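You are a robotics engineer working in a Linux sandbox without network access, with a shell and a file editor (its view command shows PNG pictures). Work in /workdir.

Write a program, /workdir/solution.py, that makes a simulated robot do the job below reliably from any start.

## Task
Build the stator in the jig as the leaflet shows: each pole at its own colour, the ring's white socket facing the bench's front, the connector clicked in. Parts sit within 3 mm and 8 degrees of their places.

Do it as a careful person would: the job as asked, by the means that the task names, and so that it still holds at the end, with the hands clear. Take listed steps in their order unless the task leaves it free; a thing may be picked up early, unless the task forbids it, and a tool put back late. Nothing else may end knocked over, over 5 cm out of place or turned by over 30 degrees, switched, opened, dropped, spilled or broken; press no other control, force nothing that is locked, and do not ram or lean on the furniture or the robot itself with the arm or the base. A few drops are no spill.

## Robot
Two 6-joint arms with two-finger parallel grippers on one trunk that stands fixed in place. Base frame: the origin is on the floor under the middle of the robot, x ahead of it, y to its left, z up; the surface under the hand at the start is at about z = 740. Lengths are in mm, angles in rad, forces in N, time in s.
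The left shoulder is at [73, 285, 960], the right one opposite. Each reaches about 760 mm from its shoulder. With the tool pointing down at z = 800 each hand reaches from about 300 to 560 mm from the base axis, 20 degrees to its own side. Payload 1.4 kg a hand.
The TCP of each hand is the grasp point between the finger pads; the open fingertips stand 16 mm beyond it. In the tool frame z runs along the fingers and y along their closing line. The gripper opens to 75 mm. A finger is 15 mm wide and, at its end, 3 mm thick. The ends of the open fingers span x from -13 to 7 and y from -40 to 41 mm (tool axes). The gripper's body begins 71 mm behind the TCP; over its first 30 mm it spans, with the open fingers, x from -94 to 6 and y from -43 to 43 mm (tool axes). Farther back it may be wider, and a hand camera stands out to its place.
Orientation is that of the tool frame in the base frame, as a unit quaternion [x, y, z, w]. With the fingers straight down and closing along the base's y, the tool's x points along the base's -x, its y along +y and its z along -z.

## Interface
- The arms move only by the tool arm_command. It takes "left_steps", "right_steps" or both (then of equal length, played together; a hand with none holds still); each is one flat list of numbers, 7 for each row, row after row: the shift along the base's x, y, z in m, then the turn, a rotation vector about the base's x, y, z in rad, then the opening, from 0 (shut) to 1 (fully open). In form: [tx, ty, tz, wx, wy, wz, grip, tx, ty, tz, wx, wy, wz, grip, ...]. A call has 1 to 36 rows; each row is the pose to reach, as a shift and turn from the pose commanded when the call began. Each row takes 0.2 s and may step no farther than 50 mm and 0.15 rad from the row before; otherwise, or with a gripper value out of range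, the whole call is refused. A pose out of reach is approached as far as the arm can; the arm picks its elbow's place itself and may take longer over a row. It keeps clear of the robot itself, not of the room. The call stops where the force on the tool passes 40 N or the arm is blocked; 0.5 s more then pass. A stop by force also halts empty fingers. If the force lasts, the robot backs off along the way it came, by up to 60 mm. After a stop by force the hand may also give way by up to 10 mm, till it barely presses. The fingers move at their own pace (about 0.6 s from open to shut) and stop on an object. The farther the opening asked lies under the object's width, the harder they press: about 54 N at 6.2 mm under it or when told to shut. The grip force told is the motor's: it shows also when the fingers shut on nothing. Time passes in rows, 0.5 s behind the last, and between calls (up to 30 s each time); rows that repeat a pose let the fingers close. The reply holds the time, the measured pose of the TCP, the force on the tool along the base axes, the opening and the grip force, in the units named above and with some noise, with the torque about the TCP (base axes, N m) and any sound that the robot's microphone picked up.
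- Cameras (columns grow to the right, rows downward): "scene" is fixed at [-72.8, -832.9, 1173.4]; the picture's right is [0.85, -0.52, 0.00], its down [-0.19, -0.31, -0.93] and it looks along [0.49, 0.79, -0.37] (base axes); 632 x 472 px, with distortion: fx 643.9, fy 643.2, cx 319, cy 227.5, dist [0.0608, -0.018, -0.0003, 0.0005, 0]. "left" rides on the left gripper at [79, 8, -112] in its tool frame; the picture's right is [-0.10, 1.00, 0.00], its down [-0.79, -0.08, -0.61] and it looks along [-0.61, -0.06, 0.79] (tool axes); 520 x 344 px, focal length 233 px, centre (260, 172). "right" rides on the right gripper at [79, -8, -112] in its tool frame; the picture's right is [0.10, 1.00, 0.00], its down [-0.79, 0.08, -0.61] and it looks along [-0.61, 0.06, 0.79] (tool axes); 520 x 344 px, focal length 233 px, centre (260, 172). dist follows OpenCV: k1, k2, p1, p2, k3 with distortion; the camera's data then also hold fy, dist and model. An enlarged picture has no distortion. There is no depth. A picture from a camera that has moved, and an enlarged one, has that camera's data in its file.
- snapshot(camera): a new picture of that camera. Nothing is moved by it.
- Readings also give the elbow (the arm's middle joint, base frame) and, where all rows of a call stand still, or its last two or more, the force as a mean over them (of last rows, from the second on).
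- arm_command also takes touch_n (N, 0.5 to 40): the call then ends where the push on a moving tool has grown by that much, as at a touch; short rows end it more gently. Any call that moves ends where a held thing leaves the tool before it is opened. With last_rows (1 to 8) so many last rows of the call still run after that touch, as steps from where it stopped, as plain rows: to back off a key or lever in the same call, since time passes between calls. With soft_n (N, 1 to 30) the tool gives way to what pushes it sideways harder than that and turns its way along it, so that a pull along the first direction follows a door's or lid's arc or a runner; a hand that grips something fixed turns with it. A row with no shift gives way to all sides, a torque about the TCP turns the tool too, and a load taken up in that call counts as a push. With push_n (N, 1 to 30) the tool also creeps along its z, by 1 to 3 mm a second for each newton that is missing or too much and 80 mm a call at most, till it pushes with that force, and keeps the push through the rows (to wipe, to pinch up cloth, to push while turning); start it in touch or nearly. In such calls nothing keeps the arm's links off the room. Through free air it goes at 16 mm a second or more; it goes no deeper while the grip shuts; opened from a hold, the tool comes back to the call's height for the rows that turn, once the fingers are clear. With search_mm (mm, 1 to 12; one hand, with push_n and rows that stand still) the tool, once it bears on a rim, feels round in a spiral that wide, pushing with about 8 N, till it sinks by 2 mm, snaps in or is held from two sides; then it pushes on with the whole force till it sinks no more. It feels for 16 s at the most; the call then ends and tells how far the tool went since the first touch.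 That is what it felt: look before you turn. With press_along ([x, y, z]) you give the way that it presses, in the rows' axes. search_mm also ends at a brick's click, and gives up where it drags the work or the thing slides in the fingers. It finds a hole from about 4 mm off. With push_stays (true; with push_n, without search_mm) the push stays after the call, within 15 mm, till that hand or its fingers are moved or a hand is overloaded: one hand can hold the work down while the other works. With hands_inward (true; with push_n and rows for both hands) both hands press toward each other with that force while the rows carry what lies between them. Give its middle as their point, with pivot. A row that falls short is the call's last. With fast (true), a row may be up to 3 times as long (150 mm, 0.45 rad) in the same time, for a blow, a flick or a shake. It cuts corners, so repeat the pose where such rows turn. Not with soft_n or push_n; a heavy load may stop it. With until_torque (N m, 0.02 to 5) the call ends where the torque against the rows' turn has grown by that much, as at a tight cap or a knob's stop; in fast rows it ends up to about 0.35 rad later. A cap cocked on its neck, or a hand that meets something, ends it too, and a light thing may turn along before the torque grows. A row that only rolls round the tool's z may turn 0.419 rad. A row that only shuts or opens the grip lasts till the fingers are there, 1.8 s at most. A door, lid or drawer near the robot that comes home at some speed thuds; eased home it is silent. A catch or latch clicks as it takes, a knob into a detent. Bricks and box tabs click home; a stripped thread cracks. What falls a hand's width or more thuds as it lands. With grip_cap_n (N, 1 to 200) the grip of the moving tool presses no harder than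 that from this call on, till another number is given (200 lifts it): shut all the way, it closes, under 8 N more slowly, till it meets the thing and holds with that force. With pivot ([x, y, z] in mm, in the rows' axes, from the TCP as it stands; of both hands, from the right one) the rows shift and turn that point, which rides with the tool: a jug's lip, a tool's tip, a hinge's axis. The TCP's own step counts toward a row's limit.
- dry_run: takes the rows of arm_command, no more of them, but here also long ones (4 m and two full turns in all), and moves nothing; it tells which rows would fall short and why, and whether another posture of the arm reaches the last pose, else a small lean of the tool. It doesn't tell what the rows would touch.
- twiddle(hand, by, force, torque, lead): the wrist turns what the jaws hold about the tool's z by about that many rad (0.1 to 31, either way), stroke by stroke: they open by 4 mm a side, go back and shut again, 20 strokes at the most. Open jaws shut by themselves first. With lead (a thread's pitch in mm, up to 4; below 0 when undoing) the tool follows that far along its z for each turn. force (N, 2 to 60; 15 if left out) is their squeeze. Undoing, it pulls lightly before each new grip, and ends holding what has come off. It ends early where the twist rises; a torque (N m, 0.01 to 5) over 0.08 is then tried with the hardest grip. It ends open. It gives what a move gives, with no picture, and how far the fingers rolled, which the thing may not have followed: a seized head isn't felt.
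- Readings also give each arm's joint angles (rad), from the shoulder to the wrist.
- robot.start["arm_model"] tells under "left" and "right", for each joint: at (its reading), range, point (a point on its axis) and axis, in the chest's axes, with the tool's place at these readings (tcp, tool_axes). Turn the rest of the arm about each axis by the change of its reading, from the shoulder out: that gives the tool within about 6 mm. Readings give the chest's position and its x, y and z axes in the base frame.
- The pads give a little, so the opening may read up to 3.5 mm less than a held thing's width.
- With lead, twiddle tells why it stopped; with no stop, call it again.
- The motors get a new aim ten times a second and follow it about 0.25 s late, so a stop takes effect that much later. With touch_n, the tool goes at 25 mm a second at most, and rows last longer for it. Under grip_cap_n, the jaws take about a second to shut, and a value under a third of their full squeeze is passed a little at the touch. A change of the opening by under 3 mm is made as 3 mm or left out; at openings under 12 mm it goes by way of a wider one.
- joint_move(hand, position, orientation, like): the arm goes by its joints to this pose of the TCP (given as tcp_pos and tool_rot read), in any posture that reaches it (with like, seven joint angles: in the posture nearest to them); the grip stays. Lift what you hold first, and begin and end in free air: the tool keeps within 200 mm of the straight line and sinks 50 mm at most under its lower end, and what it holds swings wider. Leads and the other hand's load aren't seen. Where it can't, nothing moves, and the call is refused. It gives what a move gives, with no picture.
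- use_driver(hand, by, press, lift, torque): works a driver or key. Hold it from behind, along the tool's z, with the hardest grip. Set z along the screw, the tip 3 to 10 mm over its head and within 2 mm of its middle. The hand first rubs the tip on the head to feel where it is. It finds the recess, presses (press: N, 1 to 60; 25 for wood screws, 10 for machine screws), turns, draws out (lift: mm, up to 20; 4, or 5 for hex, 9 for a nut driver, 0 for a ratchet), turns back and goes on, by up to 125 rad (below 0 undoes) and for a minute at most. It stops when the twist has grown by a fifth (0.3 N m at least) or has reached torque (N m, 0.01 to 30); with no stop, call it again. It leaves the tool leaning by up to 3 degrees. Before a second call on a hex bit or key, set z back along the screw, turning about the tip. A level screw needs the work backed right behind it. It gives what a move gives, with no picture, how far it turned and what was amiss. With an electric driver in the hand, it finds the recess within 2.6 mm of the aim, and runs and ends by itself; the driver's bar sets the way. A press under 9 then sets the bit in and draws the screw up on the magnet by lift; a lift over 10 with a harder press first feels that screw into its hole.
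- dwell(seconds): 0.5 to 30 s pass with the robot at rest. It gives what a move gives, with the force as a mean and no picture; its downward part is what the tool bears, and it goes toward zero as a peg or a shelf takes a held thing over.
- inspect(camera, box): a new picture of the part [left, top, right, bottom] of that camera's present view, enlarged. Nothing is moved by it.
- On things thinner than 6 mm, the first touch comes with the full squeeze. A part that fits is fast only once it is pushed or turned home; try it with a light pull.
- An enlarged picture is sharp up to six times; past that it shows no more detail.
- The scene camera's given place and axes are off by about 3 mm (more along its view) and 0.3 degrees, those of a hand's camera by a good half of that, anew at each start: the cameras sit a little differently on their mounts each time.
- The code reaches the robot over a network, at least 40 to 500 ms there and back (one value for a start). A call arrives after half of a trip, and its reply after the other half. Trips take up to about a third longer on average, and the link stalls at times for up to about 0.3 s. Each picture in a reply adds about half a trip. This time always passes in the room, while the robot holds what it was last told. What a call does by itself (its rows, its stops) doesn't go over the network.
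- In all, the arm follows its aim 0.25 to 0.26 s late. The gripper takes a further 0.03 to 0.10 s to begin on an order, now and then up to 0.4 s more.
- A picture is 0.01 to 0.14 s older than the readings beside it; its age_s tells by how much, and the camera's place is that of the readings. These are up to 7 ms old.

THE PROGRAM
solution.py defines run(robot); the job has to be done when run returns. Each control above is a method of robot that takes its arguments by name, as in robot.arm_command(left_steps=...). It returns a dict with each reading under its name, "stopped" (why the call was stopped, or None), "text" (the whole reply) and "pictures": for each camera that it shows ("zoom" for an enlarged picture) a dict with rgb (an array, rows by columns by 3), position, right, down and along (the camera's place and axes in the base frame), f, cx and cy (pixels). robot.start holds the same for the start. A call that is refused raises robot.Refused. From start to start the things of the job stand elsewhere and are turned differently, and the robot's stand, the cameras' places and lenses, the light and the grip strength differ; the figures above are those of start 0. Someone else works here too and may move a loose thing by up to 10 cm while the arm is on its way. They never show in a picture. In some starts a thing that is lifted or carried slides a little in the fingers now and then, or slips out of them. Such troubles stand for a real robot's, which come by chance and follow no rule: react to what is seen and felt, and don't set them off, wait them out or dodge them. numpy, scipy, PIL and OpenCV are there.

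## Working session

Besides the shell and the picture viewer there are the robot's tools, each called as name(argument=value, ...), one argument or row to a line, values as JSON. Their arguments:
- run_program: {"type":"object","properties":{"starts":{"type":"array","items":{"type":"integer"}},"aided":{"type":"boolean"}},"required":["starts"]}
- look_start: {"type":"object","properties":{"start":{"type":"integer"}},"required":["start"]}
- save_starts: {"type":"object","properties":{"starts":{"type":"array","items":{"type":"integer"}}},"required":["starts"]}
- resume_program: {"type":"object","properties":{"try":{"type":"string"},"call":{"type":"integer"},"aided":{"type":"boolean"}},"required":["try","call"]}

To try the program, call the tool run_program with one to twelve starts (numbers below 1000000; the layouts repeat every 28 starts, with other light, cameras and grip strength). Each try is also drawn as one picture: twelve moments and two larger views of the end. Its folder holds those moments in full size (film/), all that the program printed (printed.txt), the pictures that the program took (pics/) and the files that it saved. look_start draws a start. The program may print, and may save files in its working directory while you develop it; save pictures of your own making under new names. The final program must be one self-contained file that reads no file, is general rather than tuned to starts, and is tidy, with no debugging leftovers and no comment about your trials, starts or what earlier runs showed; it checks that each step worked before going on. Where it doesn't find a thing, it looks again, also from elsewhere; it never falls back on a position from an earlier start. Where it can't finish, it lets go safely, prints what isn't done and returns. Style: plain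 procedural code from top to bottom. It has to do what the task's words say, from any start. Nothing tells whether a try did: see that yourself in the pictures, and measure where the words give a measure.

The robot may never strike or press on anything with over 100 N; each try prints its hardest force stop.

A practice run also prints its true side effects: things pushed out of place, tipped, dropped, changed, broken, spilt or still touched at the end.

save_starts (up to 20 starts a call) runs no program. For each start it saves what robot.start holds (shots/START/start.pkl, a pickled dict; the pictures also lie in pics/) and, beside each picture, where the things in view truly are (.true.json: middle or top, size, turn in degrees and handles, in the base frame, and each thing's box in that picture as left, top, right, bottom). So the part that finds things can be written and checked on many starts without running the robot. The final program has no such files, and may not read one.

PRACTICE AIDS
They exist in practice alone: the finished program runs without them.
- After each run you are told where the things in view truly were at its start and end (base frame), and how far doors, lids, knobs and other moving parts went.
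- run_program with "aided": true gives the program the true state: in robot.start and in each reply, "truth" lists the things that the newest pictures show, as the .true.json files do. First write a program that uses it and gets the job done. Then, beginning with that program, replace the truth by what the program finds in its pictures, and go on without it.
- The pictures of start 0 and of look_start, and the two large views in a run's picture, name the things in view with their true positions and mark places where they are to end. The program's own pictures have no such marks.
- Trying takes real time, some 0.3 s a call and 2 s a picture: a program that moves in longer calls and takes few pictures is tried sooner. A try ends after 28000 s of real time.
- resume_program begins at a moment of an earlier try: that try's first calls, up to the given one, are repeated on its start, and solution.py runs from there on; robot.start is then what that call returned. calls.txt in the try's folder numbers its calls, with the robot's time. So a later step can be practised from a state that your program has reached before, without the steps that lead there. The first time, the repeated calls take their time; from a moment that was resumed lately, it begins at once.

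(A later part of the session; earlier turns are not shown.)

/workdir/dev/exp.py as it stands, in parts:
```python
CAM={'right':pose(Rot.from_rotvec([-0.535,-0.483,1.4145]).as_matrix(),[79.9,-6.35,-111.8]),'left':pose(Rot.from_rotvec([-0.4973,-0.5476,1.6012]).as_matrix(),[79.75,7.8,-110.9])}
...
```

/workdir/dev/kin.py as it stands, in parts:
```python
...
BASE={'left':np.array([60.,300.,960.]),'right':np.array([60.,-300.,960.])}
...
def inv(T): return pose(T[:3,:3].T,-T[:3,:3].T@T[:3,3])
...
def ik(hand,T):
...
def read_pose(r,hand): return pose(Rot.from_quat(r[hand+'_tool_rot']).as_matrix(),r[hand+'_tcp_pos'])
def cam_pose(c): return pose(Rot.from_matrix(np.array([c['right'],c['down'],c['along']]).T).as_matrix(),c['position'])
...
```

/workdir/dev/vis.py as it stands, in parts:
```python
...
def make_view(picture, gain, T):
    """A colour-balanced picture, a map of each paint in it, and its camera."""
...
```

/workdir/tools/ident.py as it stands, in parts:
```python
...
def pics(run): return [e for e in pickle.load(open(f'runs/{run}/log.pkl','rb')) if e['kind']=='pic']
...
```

View /workdir/start0/pics/000_scene.png

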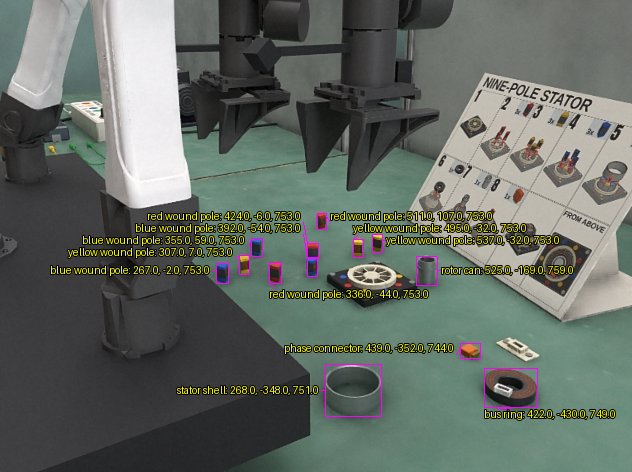

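View /workdir/start0/pics/000_right.png

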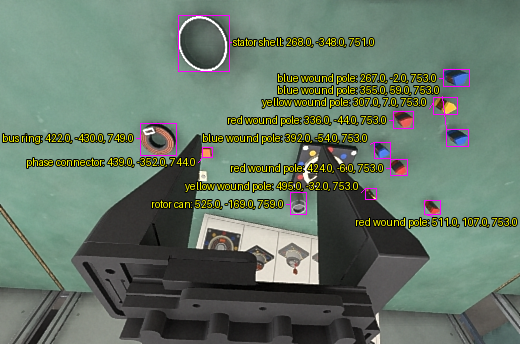

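View /workdir/start0/pics/000_left.png

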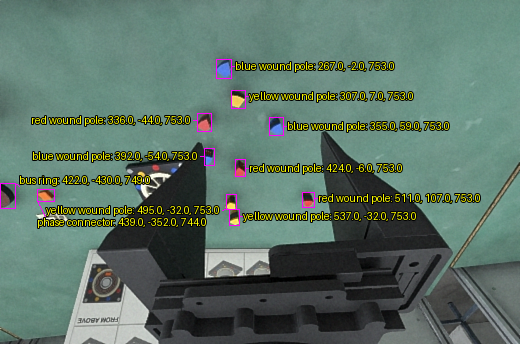

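```bash
cd /workdir && ls tools tmp shots shots/0 shots/0/pics && cat shots/0/pics/*scene.true.json | head -c 5000; cat solution.py | tail -60; cat tools/mont.py tools/plot.py tools/showlog.py
```

```text
shots:
0
1
10
11
12
13
2
3
4
5
6
7
8
9

shots/0:
pics
start.pkl

shots/0/pics:
000_left.json
000_left.png
000_left.true.json
000_right.json
000_right.png
000_right.true.json
000_scene.json
000_scene.png
000_scene.true.json

tmp:
004_start0.pkl
004_start28.pkl
007_start56.pkl
a.png
b.png
pulse.pkl
t.py
t2.py

tools:
ident.py
mont.py
plot.py
showlog.py
trackjig.py
{"time_s": 0.0, "things": [{"name": "red wound pole", "centre": [336.0, -44.0, 753.0], "size": [14.0, 18.0, 26.0], "yaw": -153.0, "tilt": 0, "foot_top_z": [740.0, 766.0], "box": [269, 262, 281, 283]}, {"name": "yellow wound pole", "centre": [537.0, -32.0, 753.0], "size": [14.0, 18.0, 26.0], "yaw": -158.0, "tilt": 0, "foot_top_z": [740.0, 766.0], "box": [372, 234, 382, 252]}, {"name": "blue wound pole", "centre": [392.0, -54.0, 753.0], "size": [14.0, 18.0, 26.0], "yaw": 45.0, "tilt": 0, "foot_top_z": [740.0, 766.0], "box": [307, 257, 317, 276]}, {"name": "red wound pole", "centre": [424.0, -6.0, 753.0], "size": [14.0, 18.0, 26.0], "yaw": -121.0, "tilt": 0, "foot_top_z": [740.0, 766.0], "box": [307, 243, 318, 258]}, {"name": "yellow wound pole", "centre": [495.0, -32.0, 753.0], "size": [14.0, 18.0, 26.0], "yaw": -24.0, "tilt": 0, "foot_top_z": [740.0, 766.0], "box": [353, 239, 363, 257]}, {"name": "blue wound pole", "centre": [267.0, -2.0, 753.0], "size": [14.0, 18.0, 26.0], "yaw": -157.0, "tilt": 0, "foot_top_z": [740.0, 766.0], "box": [216, 263, 228, 283]}, {"name": "red wound pole", "centre": [511.0, 107.0, 753.0], "size": [14.0, 18.0, 26.0], "yaw": 165.0, "tilt": 0, "foot_top_z": [740.0, 766.0], "box": [317,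 213, 326, 229]}, {"name": "yellow wound pole", "centre": [307.0, 7.0, 753.0], "size": [14.0, 18.0, 26.0], "yaw": 156.0, "tilt": 0, "foot_top_z": [740.0, 766.0], "box": [239, 255, 249, 274]}, {"name": "blue wound pole", "centre": [355.0, 59.0, 753.0], "size": [14.0, 18.0, 26.0], "yaw": -150.0, "tilt": 0, "foot_top_z": [740.0, 766.0], "box": [251, 238, 262, 256]}, {"name": "stator shell", "centre": [268.0, -348.0, 751.0], "size": [61.0, 61.0, 23.0], "yaw": 92.0, "tilt": 0, "foot_top_z": [740.0, 763.0], "box": [325, 364, 381, 416]}, {"name": "bus ring", "centre": [422.0, -430.0, 749.0], "size": [55.0, 55.0, 18.0], "yaw": -69.0, "tilt": 0, "foot_top_z": [740.0, 758.0], "box": [484, 368, 537, 407]}, {"name": "rotor can", "centre": [525.0, -169.0, 759.0], "size": [31.0, 31.0, 38.0], "yaw": 154.0, "tilt": 0, "foot_top_z": [740.0, 778.0], "box": [416, 256, 437, 285]}, {"name": "phase connector", "centre": [439.0, -352.0, 744.0], "size": [17.0, 9.0, 20.0], "yaw": -173.0, "tilt": 90, "foot_top_z": [740.0, 749.0], "box": [460, 343, 480, 358]}]}CAM={'right':pose(Rot.from_rotvec([-0.535,-0.483,1.4145]).as_matrix(),[79.9,-6.35,-111.8]),'left':pose(Rot.from_rotvec([-0.4973,-0.5476,1.6012]).as_matrix(),[79.75,7.8,-110.9])}
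S={}
LOG=[]
def begin(robot):
    S['robot']=robot
    S['cmd']={h:read_pose(robot.start,h) for h in BASE}
    S['grip']={h:1. for h in BASE}
    S['r']={h:robot.start for h in BASE}
def send(h,Ts,tag='',**kw):
    C=S['cmd'][h]
    rows=[list((T[:3,3]-C[:3,3])/1000)+list(rv(T[:3,:3]@C[:3,:3].T))+[S['grip'][h]] for T in Ts]
    r=S['robot'].arm_command(**{h+'_steps':[float(x) for x in np.ravel(rows)]},**kw)
    S['cmd'][h]=Ts[-1]; S['r'][h]=r
    if r['stopped']: print('STOP',r['text'])
    LOG.append(dict(kind='move',hand=h,cmd=Ts[-1],r=r,tag=tag,n=len(Ts)))
    return r
def go(h,T,hold=0,tag='',v=25,w=0.12,**kw):
    C=S['cmd'][h]; d=T[:3,3]-C[:3,3]; o=rv(T[:3,:3]@C[:3,:3].T)
    n=int(max(np.linalg.norm(d)/v,np.linalg.norm(o)/w))+1
    Ts=[pose(Rot.from_rotvec(o*k/n).as_matrix()@C[:3,:3],C[:3,3]+d*k/n) for k in range(1,n+1)]+[T]*hold
    for i in range(0,len(Ts),36): r=send(h,Ts[i:i+36],tag,**kw)
    return r
def tool(p,yaw=0,tilt=0,roll=0): return pose(rz(np.radians(yaw))@ry(np.pi+np.radians(tilt))@rx(np.radians(roll)),p)
def zoom(h,P,half,tag=''):
    v=(inv(read_pose(S['r'][h],h)@CAM[h])@np.r_[P,1])[:3]
    u=260+233.1*v[0]/v[2]; w=172+233.1*v[1]/v[2]; s=half*233.1/v[2]
    u=np.clip(u,1.51*s,520-1.51*s); w=np.clip(w,s,344-s)
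    q=S['robot'].inspect(camera=h,box=[float(x) for x in (u-s*1.51,w-s,u+s*1.51,w+s)])
    LOG.append(dict(kind='pic',hand=h,pic=q['pictures']['zoom'],tag=tag,cmd=S['cmd'][h],r=S['r'][h]))
def szoom(P,half,tag=''):
    c=S['robot'].start['pictures']['scene']
    v=(inv(cam_pose(c))@np.r_[P,1])[:3]
    u=c['cx']+c['f']*v[0]/v[2]; w=c['cy']+c['f']*v[1]/v[2]; s=half*c['f']/v[2]
    q=S['robot'].inspect(camera='scene',box=[float(x) for x in (u-s*1.34,w-s,u+s*1.34,w+s)])
    LOG.append(dict(kind='pic',hand='scene',pic=q['pictures']['zoom'],tag=tag))
def save(): pickle.dump(LOG,open('log.pkl','wb'))
def run(robot):
    begin(robot); h='right'; J=[447,-136,755]
    go('left',tool([300,300,950]))
    for g in (1,0.3):
        S['grip']={'left':g,'right':g}
        for a in BASE:
            go(a,S['cmd'][a],4)
            for sg in ((1,-1) if g==1 else (0,)): zoom(a,apply(read_pose(S['r'][a],a),[0,sg*40,4]),18,'finger')
    P=[525,-169,759]; S['grip'][h]=1
    T0=tool([440,-140,815]); go(h,T0,3); q0=ik(h,T0)
    band=np.array([9,28,16,15,12,11])*0.001
    rng=np.random.default_rng(0)
    zoom(h,J,62,'first')
    for name,mask,n,lo,hi in (('w1',[0,0,0,1,1,1],1,0,40),('w2',[0,0,0,1,1,1],2,-2,25),('w5',[0,0,0,1,1,1],5,-4,20),('b1',[1,1,0,0,0,0],1,0,30),('b2',[1,1,0,0,0,0],2,-2,20),('b5',[1,1,0,0,0,0],5,-4,16),('e1',[0,0,1,0,0,0],1,0,30),('e2',[0,0,1,0,0,0],2,-2,20)):
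        for i in range(24):
            q=read_joints(S['r'][h],h)
            sg=np.sign(q0-q+rng.normal(size=6)*0.008)*mask
            s=sg*(band+rng.uniform(lo,hi,6)*0.001)
            send(h,[fk(h,q)]*2+[fk(h,q+s)]*n+[fk(h,q+(s-sg*band)*0.6)]*2,name); zoom(h,J,62,name); LOG[-1]['s']=s
    for yaw,tilt in ((0,-25),(60,0),(100,0),(-50,0),(-90,0),(-90,25)):
        T=tool(P,yaw,tilt); ray=(T@CAM[h])[:3,:3]@[0,-0.25,1]; c=(T@CAM[h])[:3,3]
        T[:3,3]+=np.array(P)-(c+ray*(P[2]-c[2]-(820-P[2]))/ray[2])
        if ik(h,T) is not None: go(h,T,2,'can'); zoom(h,P,28,'can')
    save()
import sys
from PIL import Image, ImageDraw
def mont(files,out,cols=2,scale=1.0):
    ims=[Image.open(f).convert('RGB') for f in files]
    ims=[i.resize((int(i.width*scale),int(i.height*scale)),Image.LANCZOS) for i in ims]
    w=max(i.width for i in ims);h=max(i.height for i in ims)
    rows=(len(ims)+cols-1)//cols
    M=Image.new('RGB',(w*cols,h*rows))
    for k,i in enumerate(ims):
        M.paste(i,((k%cols)*w,(k//cols)*h))
        ImageDraw.Draw(M).text(((k%cols)*w+2,(k//cols)*h+2),'/'.join(files[k].split('/')[-3:]),fill=(255,255,0))
    M.save(out)
if __name__=='__main__':
    mont(sys.argv[4:],sys.argv[1],int(sys.argv[2]),float(sys.argv[3]))
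import numpy as np, cv2
COL=[(200,0,0),(0,0,220),(0,150,0),(200,120,0),(150,0,150),(0,160,160),(0,0,0)]
def panel(series,title='',w=400,h=260):
    im=np.full((h,w,3),255,np.uint8)
    X=np.concatenate([np.asarray(s[0],float) for s in series]);Y=np.concatenate([np.asarray(s[1],float) for s in series])
    x0,x1,y0,y1=np.nanmin(X),np.nanmax(X),np.nanmin(Y),np.nanmax(Y)
    if x1==x0:x1+=1
    if y1==y0:y1+=1
    f=lambda x,y:np.c_[45+(np.asarray(x,float)-x0)/(x1-x0)*(w-55),h-20-(np.asarray(y,float)-y0)/(y1-y0)*(h-40)]
    def ticks(a,b):
        s=10**np.floor(np.log10((b-a)/3)); s*=next(k for k in (1,2,5,10) if (b-a)/(s*k)<8)
        return np.arange(np.ceil(a/s),np.floor(b/s)+1)*s
    for t in ticks(x0,x1):
        p=f([t,t],[y0,y1]).astype(int);cv2.line(im,tuple(p[0]),tuple(p[1]),(220,220,220));cv2.putText(im,'%g'%round(t,6),(p[0,0]-10,h-5),0,0.35,(0,0,0),1,16)
    for t in ticks(y0,y1):
        p=f([x0,x1],[t,t]).astype(int);cv2.line(im,tuple(p[0]),tuple(p[1]),(220,220,220));cv2.putText(im,'%g'%round(t,6),(2,p[0,1]+3),0,0.35,(0,0,0),1,16)
    for i,s in enumerate(series):
        p=f(s[0],s[1]);p=p[np.isfinite(p).all(1)].astype(np.int32)
        if len(s)<3 or s[2]!='.':cv2.polylines(im,[p],False,COL[i%7],1,16)
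        for q in p:cv2.circle(im,tuple(map(int,q)),1 if len(s)<3 else 2,COL[i%7],-1)
    cv2.putText(im,title,(50,14),0,0.45,(0,0,0),1,16)
    return im
def grid(ims,cols,out):
    h=max(i.shape[0] for i in ims);w=max(i.shape[1] for i in ims);rows=-(-len(ims)//cols)
    M=np.zeros((rows*h,cols*w,3),np.uint8)
    for k,i in enumerate(ims):M[k//cols*h:k//cols*h+i.shape[0],k%cols*w:k%cols*w+i.shape[1]]=i
    cv2.imwrite(out,M[...,::-1])
import sys,pickle,cv2; sys.path.insert(0,'tools')
from plot import *
L=[e for e in pickle.load(open(f'runs/{sys.argv[1]}/log.pkl','rb')) if e['kind']=='pic']
ims=[]
for i,e in enumerate(L):
    if e['tag'] in sys.argv[3:] or str(i) in sys.argv[3:]:
        im=e['pic']['rgb'].copy(); cv2.putText(im,f"{i} {e['tag']}",(4,14),0,0.5,(255,255,0),1,16); ims.append(im)
grid(ims,int(sys.argv[2]),'tmp/a.png')
print([(i,e['tag']) for i,e in enumerate(L)] if len(L)<80 else len(L))
```

```bash
cd /workdir && python3 tools/showlog.py 005_start0 3 0 1 2 3 4 5 6 7 8 9 10 11
```

```text
[(0, 'jig'), (1, 'pole'), (2, 'pole2'), (3, 'shell'), (4, 'ring'), (5, 'can'), (6, 'conn'), (7, 'holder'), (8, 'jig'), (9, 'jigwide'), (10, 'jig'), (11, 'jigwide'), (12, 'jig'), (13, 'jigwide'), (14, 'jig'), (15, 'jigwide'), (16, 'jig'), (17, 'jigwide'), (18, 'jig'), (19, 'jigwide'), (20, 'pole'), (21, 'pole'), (22, 'pole'), (23, 'pole'), (24, 'pole2'), (25, 'pole2'), (26, 'pole2'), (27, 'pole2'), (28, 'pole2'), (29, 'shell'), (30, 'shell'), (31, 'shell'), (32, 'shell'), (33, 'shell'), (34, 'ring'), (35, 'ring'), (36, 'ring'), (37, 'ring'), (38, 'ring'), (39, 'ring'), (40, 'can'), (41, 'can'), (42, 'can'), (43, 'can'), (44, 'can'), (45, 'conn'), (46, 'conn'), (47, 'conn'), (48, 'conn'), (49, 'conn'), (50, 'conn'), (51, 'holder'), (52, 'holder'), (53, 'holder'), (54, 'holder'),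 (55, 'holder'), (56, 'holder')]
```

View /workdir/tmp/a.png

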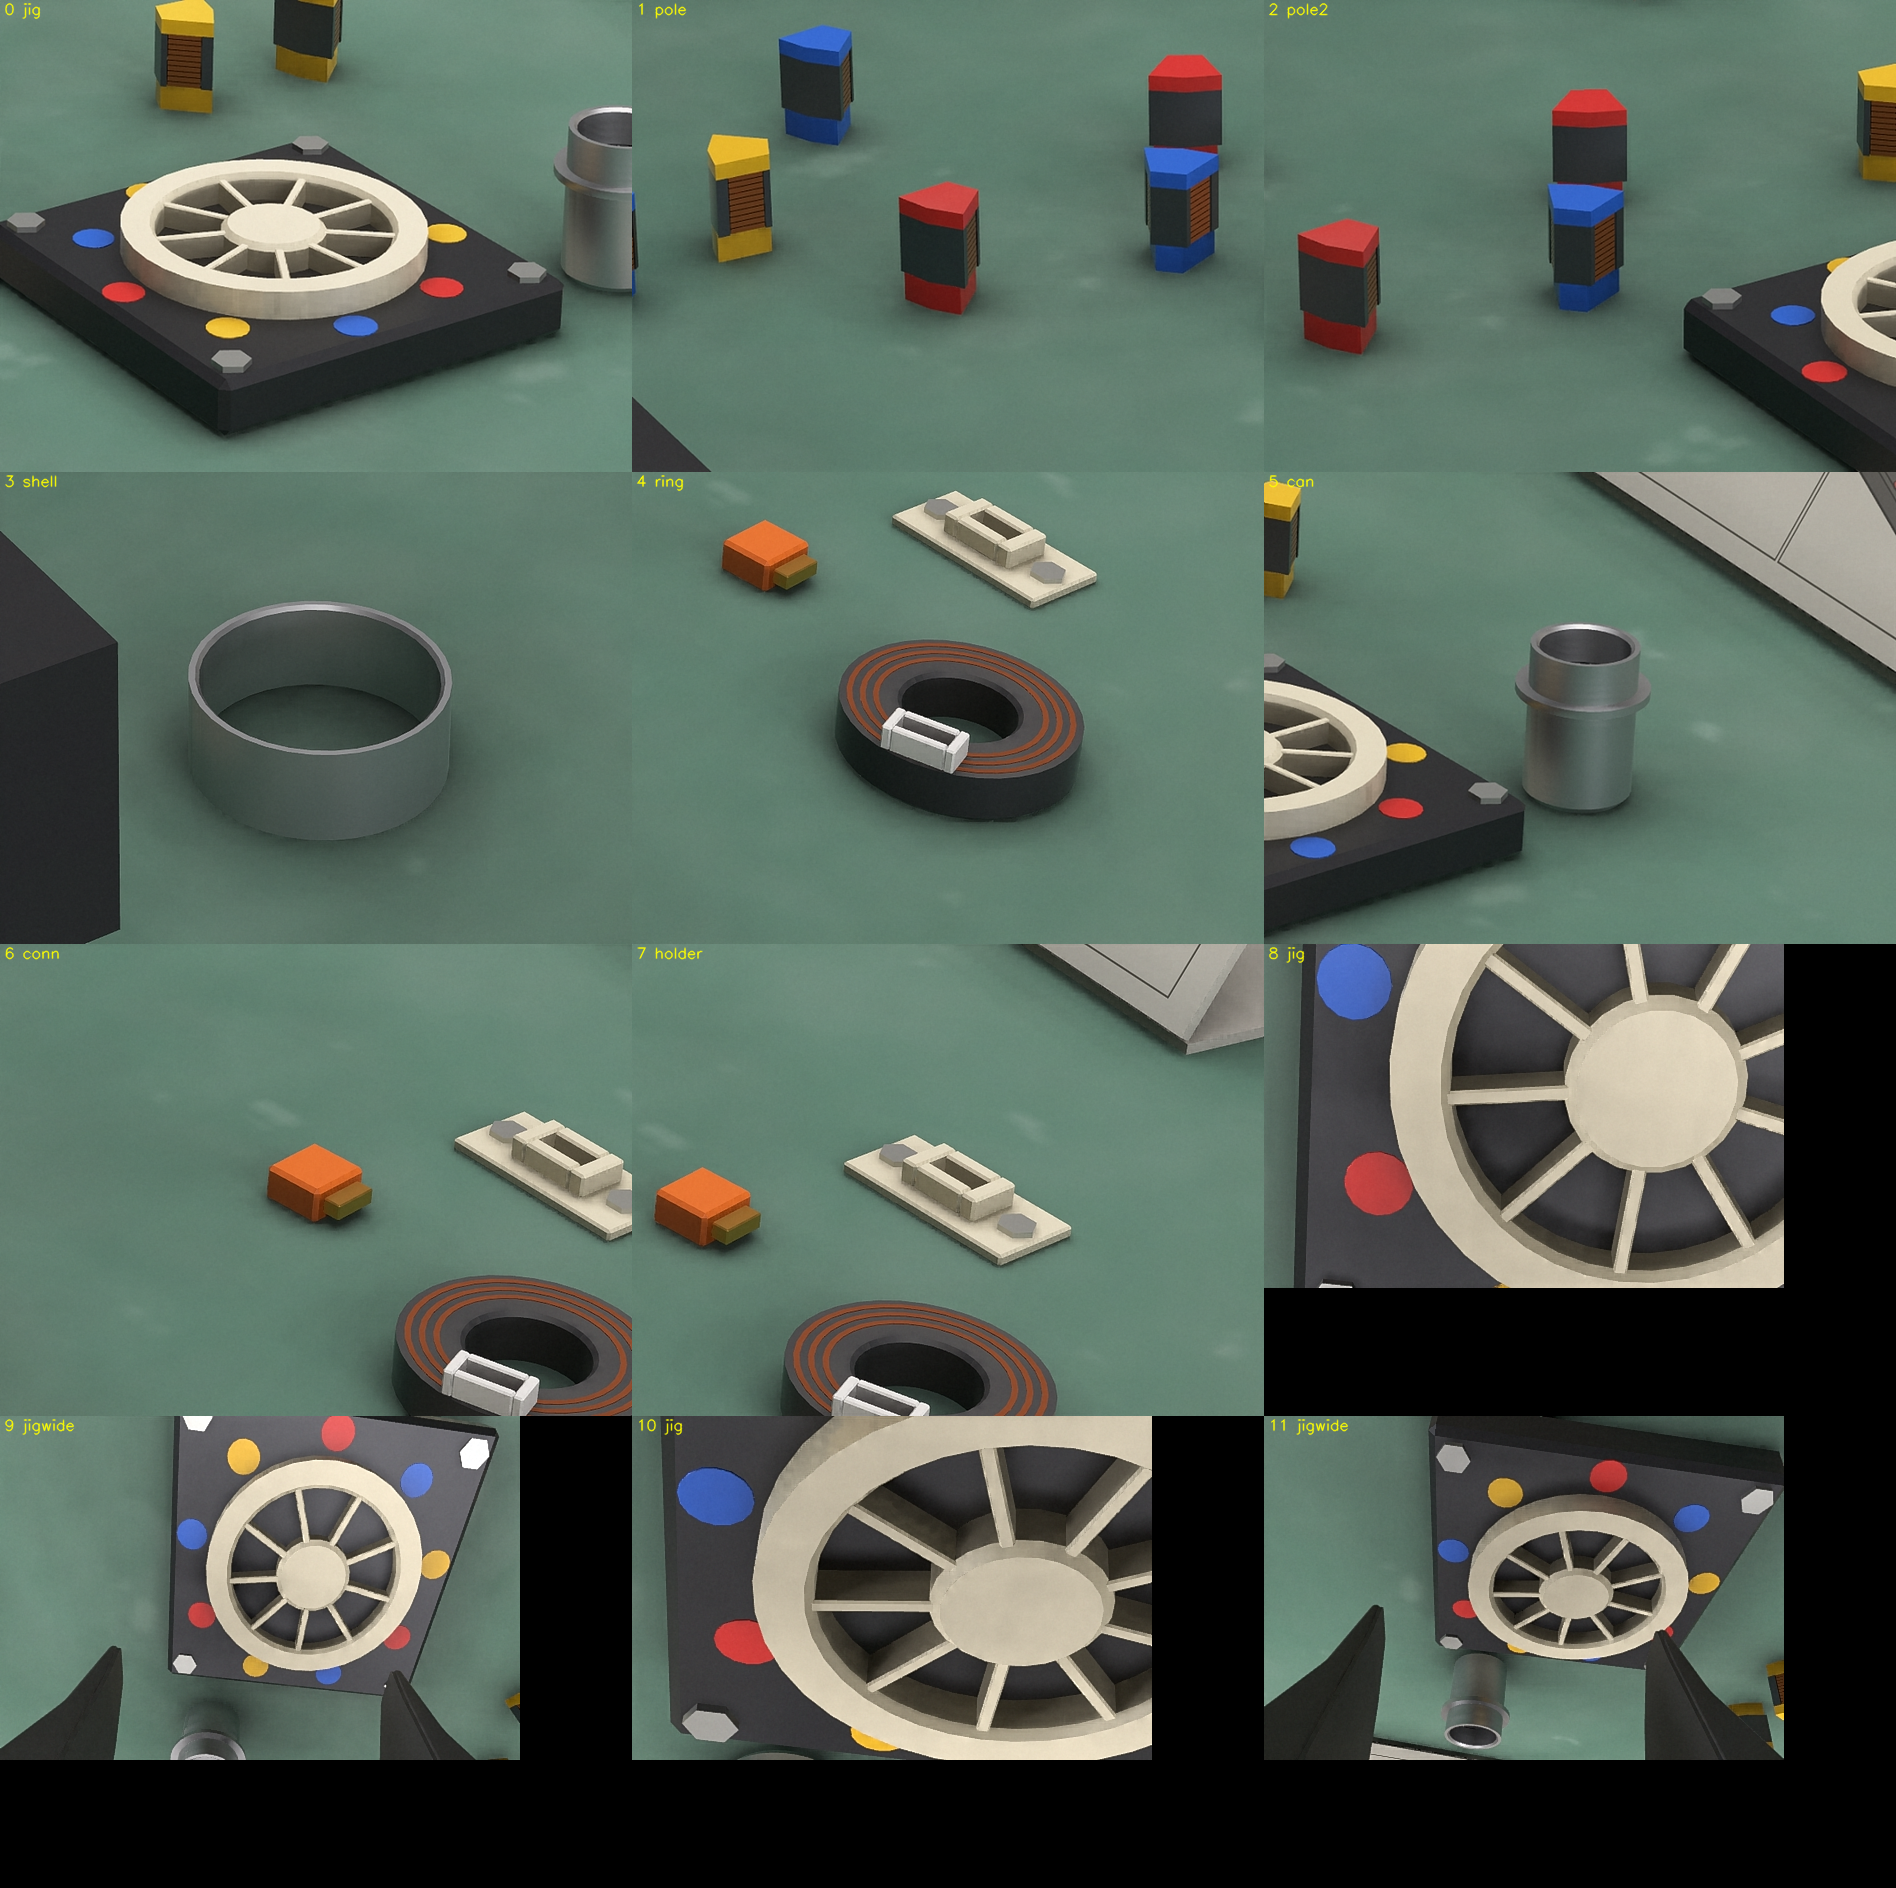

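```bash
cd /workdir && python3 tools/showlog.py 008_start84 3 finger; cat tmp/t.py | head -60
```

```text
205
exec(open('tools/ident.py').read()); exec(open('dev/exp.py').read())
import json
L=pics('005_start0'); L8=pics('008_start84'); L9=pics('008_start112'); ims=[]
def do(tag,build,p,T0,fixed,show,V=None,fp=False):
    V=V or [mv(e) for e in L if e['tag']==tag]; Ts=[]
    for v in V:
        M=build(p); T,s=slide(v,M,T0 if v['f']>2000 else nudged(T0,[0,0,2,0.005,-0.02,-0.015]),22)
        T,q=fit([v],M,T,[30,30,2 if v['f']<2000 else .01,.02,.02,.3],reaches=(5,4,2)); Ts+=[T]
    for reach in (5,4,3,2,2):
        p,Ts,r=bundle(V,Ts,lambda q,i:build(q),p,[k for k in p if k not in fixed],reach,fixpose=fp)
    print(tag,r); pp(p)
    for T in Ts: print('  ',T[:3,3],np.degrees(offset(T,T0)[3:]))
    for i in show: ims.append(draw(V[i],build(p),Ts[i],s=1.3)[:450,100:600] if V[i]['f']<2000 else draw(V[i],build(p),Ts[i],s=1.8)[200:650,320:820])
do('ring',ring_mesh,RING0,pose(rz(np.radians(21)),[422,-430,740]),['ro','se','h'],[4])
do('can',can_mesh,CAN0,pose(np.eye(3),[525,-169,740]),['h','fr'],[1,2,5],[mv(L[5])]+[mv(e) for e in L8 if e['tag']=='can'])
for LL in (L8,L9):
  for h in BASE:
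    E=[e for e in LL if e['tag']=='finger' and e['hand']==h]
    V=[make_view(e['pic'],(1,1,1),CAM[h]) for e in E]; gaps=[e['r'][h+'_finger_gap'] for e in E]
    if LL is L8 and h=='left': FV=[]
    FV+=[(v,g) for v,g in zip(V,gaps)]
p=dict(FING0); offs=np.zeros((4,3)); free=['xa1','ga','ta','gb','tb','zb','xc1','gc','tc','xd1','gd','td','te','ge']
for k in range(4): offs[k]=slide(FV[3*k+2][0],finger_mesh(p,FV[3*k+2][1]),np.eye(4),6,level=False)[0][:3,3]
for reach in (20,12,8,4,3):
    D=[]
    for i,(v,g) in enumerate(FV):
        T=pose(np.eye(3),offs[i//3]); l=outline(v,finger_mesh(p,g),T); D.append((l,*trace(v,l,T,reach)))
    x0=np.r_[[p[k] for k in free],offs.ravel()]
    def res(x):
        q=dict(p,**dict(zip(free,x))); o=x[len(free):].reshape(4,3); out=[(x-x0)*.3]
        for i,((v,g),(l,px,cl)) in enumerate(zip(FV,D)):
            E=finger_mesh(q,g)['edges']; P=E[l['edge'],0]+l['part'][:,None]*(E[l['edge'],1]-E[l['edge'],0])
            out.append(((px-project(v,P+o[i//3])[0])*l['across']).sum(1)*np.sqrt(cl))
        return np.concatenate(out)
    x=least_squares(res,x0,loss='cauchy',f_scale=.15*reach,max_nfev=20).x; p=dict(p,**dict(zip(free,x))); offs=x[len(free):].reshape(4,3)
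pp(p); print(offs,[g for v,g in FV])
for i in (3,4,5,8): ims.append(draw(FV[i][0],finger_mesh(p,FV[i][1]),pose(np.eye(3),offs[i//3]),s=1.3)[:450,100:600])
grid(ims,4,'tmp/a.png')
for s in (5,8,10):
  for c in ('scene','left','right'):
    for t in json.load(open(f'shots/{s}/pics/000_{c}.true.json'))['things']:
        if 'leaf' in t['name']: print(s,t)
def ray(s,u,v):
    c=pickle.load(open(f'shots/{s}/start.pkl','rb'))['pictures']['scene']
    x=cv2.undistortPoints(np.array([[[u,v]]],float),np.array([[c['f'],0,c['cx']],[0,c['fy'],c['cy']],[0,0,1]]),np.array(c['dist'],float))[0,0]
    return c['position'],cam_pose(c)[:3,:3]@np.r_[x,1]
def tri(*obs):
    A=0;b=0
    for o in obs:
        p,d=ray(*o); d/=np.linalg.norm(d); M=np.eye(3)-np.outer(d,d); A=A+M;b=b+M@p
    return np.linalg.solve(A,b)
print('stand corner',tri((0,309,377),(1,228,309),(10,442,103)),tri((0,309,432),(1,230,353)))
def lev(s,u,v): p,d=ray(s,u,v); return p+d*(740-p[2])/d[2]
print('leaflet',lev(2,256,149),lev(2,490,122),lev(2,432,205),lev(10,185,194),lev(10,277,94),lev(10,275,192),lev(7,135,301),lev(7,304,158),lev(7,326,272))
```

View /workdir/tmp/a.png

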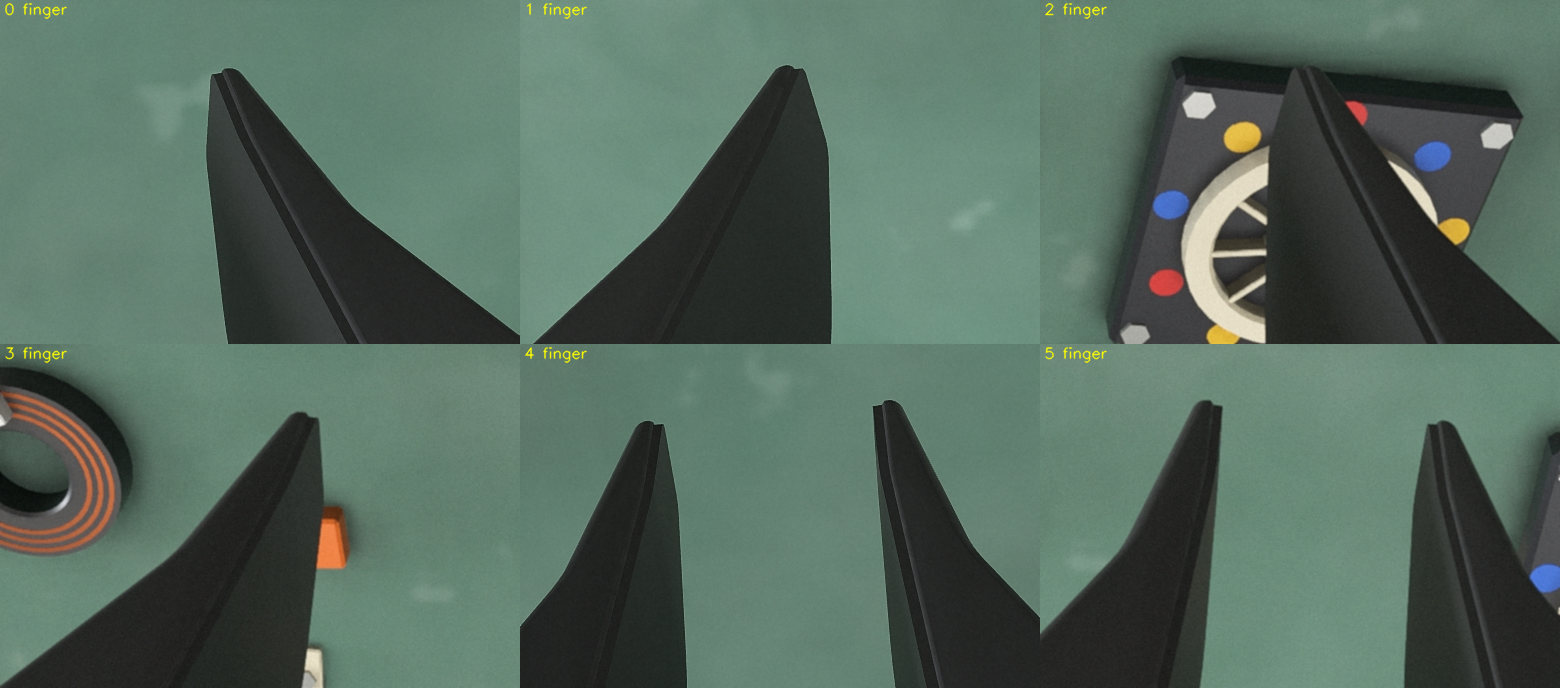

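```bash
cd /workdir && cat > tmp/t.py <<'E'
exec(open('tools/ident.py').read()); exec(open('dev/exp.py').read())
L8=pics('008_start84'); L9=pics('008_start112')
def corner(v,side,half=None):
    g=v['rgb'][...,1]; m=(g<(np.median(g[:30])+35)/2)
    if half is not None:
        if half>0: m[:,:260]=0
        else: m[:,260:]=0
    y,x=np.nonzero(m); s=-y-side*x*0.9; k=s>=s.max()-1.0
    uv=np.array([x[k].mean(),y[k].mean()]); return uv,v['T'][:3,:3]@np.r_[(uv-v['centre'])/v['f'],1]
for LL in (L8,L9):
  for h in BASE:
    E=[e for e in LL if e['tag']=='finger' and e['hand']==h]
    V=[make_view(e['pic'],(1,1,1),CAM[h]) for e in E]; gaps=[e['r'][h+'_finger_gap'] for e in E]
    for pair,g in (((corner(V[0],1),corner(V[1],-1)),gaps[0]),((corner(V[2],1,1),corner(V[2],-1,-1)),gaps[2])):
        a,b=pair[0][1],pair[1][1]
        n=lambda r:r/np.hypot(r[0],r[2])
        a,b=n(a),n(b); k=g/(a[1]-b[1])
        print(h,g,pair[0][0],pair[1][0],round(k,2),round(a[1]-b[1],4),CAM[h][:3,3]+k*a,CAM[h][:3,3]+k*b)
D=[];D2=[]
for e in L8[6:]:
    h=e['hand']; q=np.array(e['r'][h+'_joint angles'])[[0,1,3,4,5,6]]-[0,0,0,0,np.pi/2,0]
    qq=ik(h,cam_pose(e['pic'])@inv(CAM[h])); D.append(q-qq); D2.append(ik(h,read_pose(e['r'],h))-qq)
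print(np.mean(D,0)*1e3,np.std(D,0)*1e3,np.mean(D2,0)*1e3,np.std(D2,0)*1e3)
print(L8[10]['r']['text'])
s=pickle.load(open('shots/0/start.pkl','rb')); print(s.keys()); print(s['arm_model']['right']); print({k:v for k,v in s['pictures']['left'].items() if k!='rgb'})
for i in range(14):
    s=pickle.load(open(f'shots/{i}/start.pkl','rb')); print(i,s['chest position'],s['chest axes'],s['pictures']['left']['f'],s['pictures']['right']['f'],s['pictures']['left']['rgb'].shape,s['pictures']['right']['rgb'].shape,s['left_tcp_pos'],s['right_tcp_pos'])
E
python3 tmp/t.py
```

```text
left 75.0 [213.   74.5] [282.4  69.8] 145.2 0.5165 [ 6.11 36.86 14.24] [  5.98 -38.14  14.16]
left 22.7 [353.33  62.33] [142.   80.5] 143.82 0.1578 [ 6.81 10.69 13.05] [  6.78 -12.01  13.04]
right 75.0 [128.   57.5] [316.   74.5] 176.6 0.4247 [-9.11 32.94 40.73] [ -9.23 -42.06  40.66]
right 22.0 [388.33  80.33] [180.67  62.33] 142.47 0.1544 [ 8.01 12.88 11.2 ] [ 8.03 -9.12 11.21]
left 75.0 [224.33  60.33] [304.   52.5] 147.73 0.5077 [ 6.06 38.67 17.14] [  6.14 -36.33  17.19]
left 22.7 [369.33  47.33] [160.67  65.33] 146.08 0.1554 [ 6.91 12.57 15.73] [  6.9  -10.13  15.72]
right 75.0 [54.33  0.33] [308.   69.5] 201.55 0.3721 [-15.24  26.69  65.87] [-21.27 -48.31  62.51]
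right 22.4 [433.12  12.25] [167.25  57.  ] 116.25 0.1927 [26.59 12.61 -8.49] [ 21.56  -9.79 -11.25]
[ 0.59  0.97 -0.73  0.24 -0.91 -1.79] [0.6  0.74 1.08 0.79 0.61 0.64] [ 0.52  0.59 -0.91  0.21 -0.78 -1.65] [0.47 1.15 1.97 1.56 0.84 0.82]
t: 20.2
left_tcp_pos: [299.8, 300.2, 949.6]
left_tool_rot: [-0.001, 1.0, 0.005, -0.005]
left_ft_force: [1.8, 0.3, 0.6]
left_moment: [0.0, 0.05, 0.01]
left_finger_gap: 22.7
left_finger_force: 0.1
left_joint angles: [0.005, 0.061, 0.0, 1.885, 1.206, 1.581, 0.007]
left_elbow: [95.9, 299.9, 1224.1]
right_tcp_pos: [434.8, -143.3, 819.8]
right_tool_rot: [0.01, 1.0, 0.001, -0.005]
right_ft_force: [0.0, -0.2, 0.3]
right_moment: [-0.02, -0.02, 0.02]
right_finger_gap: 75.0
right_finger_force: 0.1
right_joint angles: [0.354, 0.808, 0.0, 1.339, 1.005, 1.566, 0.374]
right_elbow: [258.0, -227.0, 1143.1]
right joints allow a turn about the tool's z of: [1.745, -2.443]
chest position: [-0.0, -0.1, 960.0]
chest axes: [[1.0, 0.0, 0.0], [0.0, 1.0, 0.0], [0.0, 0.0, 1.0]]
dict_keys(['stopped', 'text', 't', 'left_tcp_pos', 'left_tool_rot', 'left_ft_force', 'left_moment', 'left_finger_gap', 'left_finger_force', 'left_joint angles', 'left_elbow', 'right_tcp_pos', 'right_tool_rot', 'right_ft_force', 'right_moment', 'right_finger_gap', 'right_finger_force', 'right_joint angles', 'right_elbow', 'chest position', 'chest axes', 'pictures', 'arm_model'])
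{'at': [0.10489, 0.00349, 0.0, 1.81619, 1.32104, 1.57149, 0.1014], 'range': [[-2.58309, 3.01942], [-1.53589, 2.05949], [0.0, 0.0], [0.03491, 3.05433], [-1.53589, 1.53589], [0.03491, 3.10669], [-2.05949, 2.05949]], 'point': [[60.0, -300.0, -40.9], [79.9, -297.9, 0.0], [79.9, -297.9, 0.0], [80.8, -297.8, 264.0], [331.6, -271.4, 261.8], [371.0, -267.3, 187.8], [331.8, -271.4, 152.5]], 'axis': [[0.0, 0.0, 1.0], [-0.1047, 0.9945, 0.0], [0.0, 0.0, 0.0], [-0.1047, 0.9945, 0.0], [-0.1047, 0.9945, 0.0], [-0.9945, -0.1047, -0.0009], [0.001, -0.0006, -1.0]], 'slides': [False, False, False, False, False, False, False], 'tcp': [287.9, -271.7, 21.5], 'tool_axes': [[-1.0, -0.0035, -0.001], [-0.0035, 1.0, -0.0006], [0.001, -0.0006, -1.0]]}
{'position': array([ 191.3,   29.1, 1070.9]), 'right': array([ 0.11,  0.99, -0.  ]), 'down': array([ 0.78, -0.08,  0.62]), 'along': array([ 0.62, -0.07, -0.78]), 'f': 233.1, 'cx': 260.0, 'cy': 172.0, 'age_s': 0.024}
0 [-0.1, 0.0, 960.0] [[1.0, 0.0, 0.0], [0.0, 1.0, 0.0], [0.0, 0.0, 1.0]] 233.1 233.1 (344, 520, 3) (344, 520, 3) [271.8, 19.9, 960.9] [287.9, -271.7, 981.5]
1 [-0.1, -0.0, 960.0] [[1.0, -0.0002, 0.0], [0.0002, 1.0, 0.0], [0.0, 0.0, 1.0]] 233.1 233.1 (344, 520, 3) (344, 520, 3) [324.5, 84.2, 958.9] [325.2, -221.5, 958.6]
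2 [-0.2, -0.2, 959.9] [[1.0, -0.0002, 0.0], [0.0002, 1.0, 0.0], [0.0, 0.0, 1.0]] 233.1 233.1 (344, 520, 3) (344, 520, 3) [265.0, 458.3, 957.2] [292.3, -158.5, 1016.8]
3 [-0.1, -0.0, 959.9] [[1.0, -0.0002, 0.0], [0.0002, 1.0, 0.0], [0.0, 0.0, 1.0]] 233.1 233.1 (344, 520, 3) (344, 520, 3) [283.0, 432.9, 958.0] [293.5, -154.7, 979.5]
4 [-0.0, 0.0, 960.0] [[1.0, -0.0002, 0.0], [0.0002, 1.0, 0.0], [0.0, 0.0, 1.0]] 233.1 233.1 (344, 520, 3) (344, 520, 3) [259.7, 464.1, 956.4] [352.5, -173.4, 958.7]
5 [0.0, -0.1, 959.7] [[1.0, -0.0002, 0.0], [0.0002, 1.0, 0.0], [0.0, 0.0, 1.0]] 233.1 233.1 (344, 520, 3) (344, 520, 3) [299.1, 402.1, 958.9] [320.2, -228.7, 958.4]
6 [0.1, -0.1, 960.1] [[1.0, 0.0, 0.0], [0.0, 1.0, 0.0], [0.0, 0.0, 1.0]] 233.1 233.1 (344, 520, 3) (344, 520, 3) [290.8, 162.3, 1008.6] [319.1, -83.7, 958.9]
7 [-0.1, 0.1, 959.9] [[1.0, -0.0002, 0.0], [0.0002, 1.0, 0.0], [0.0, 0.0, 1.0]] 233.1 233.1 (344, 520, 3) (344, 520, 3) [265.6, 464.5, 996.1] [301.4, -136.6, 958.6]
8 [-0.0, -0.0, 960.2] [[1.0, 0.0, 0.0], [0.0, 1.0, 0.0], [0.0, 0.0, 1.0]] 233.1 233.1 (344, 520, 3) (344, 520, 3) [251.4, 473.5, 1009.8] [313.4, -105.0, 959.2]
9 [0.2, -0.0, 960.0] [[1.0, -0.0002, 0.0], [0.0002, 1.0, 0.0], [0.0, 0.0, 1.0]] 233.1 233.1 (344, 520, 3) (344, 520, 3) [285.6, 425.4, 958.4] [345.8, -188.5, 959.0]
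10 [-0.2, 0.1, 959.9] [[1.0, -0.0002, 0.0], [0.0002, 1.0, 0.0], [0.0, 0.0, 1.0]] 233.1 233.1 (344, 520, 3) (344, 520, 3) [300.3, 393.3, 955.7] [326.8, -341.0, 958.5]
11 [0.2, 0.0, 960.1] [[1.0, 0.0, 0.0], [0.0, 1.0, 0.0], [0.0, 0.0, 1.0]] 233.1 233.1 (344, 520, 3) (344, 520, 3) [303.8, 132.6, 958.9] [313.6, -105.4, 958.9]
12 [0.1, 0.0, 959.9] [[1.0, -0.0002, 0.0], [0.0002, 1.0, 0.0], [0.0, 0.0, 1.0]] 233.1 233.1 (344, 520, 3) (344, 520, 3) [273.4, 445.9, 953.5] [297.4, -149.6, 1001.4]
13 [0.1, -0.1, 959.9] [[1.0, -0.0002, 0.0], [0.0002, 1.0, 0.0], [0.0, 0.0, 1.0]] 233.1 233.1 (344, 520, 3) (344, 520, 3) [269.7, 451.6, 956.9] [349.9, -178.0, 958.0]
```

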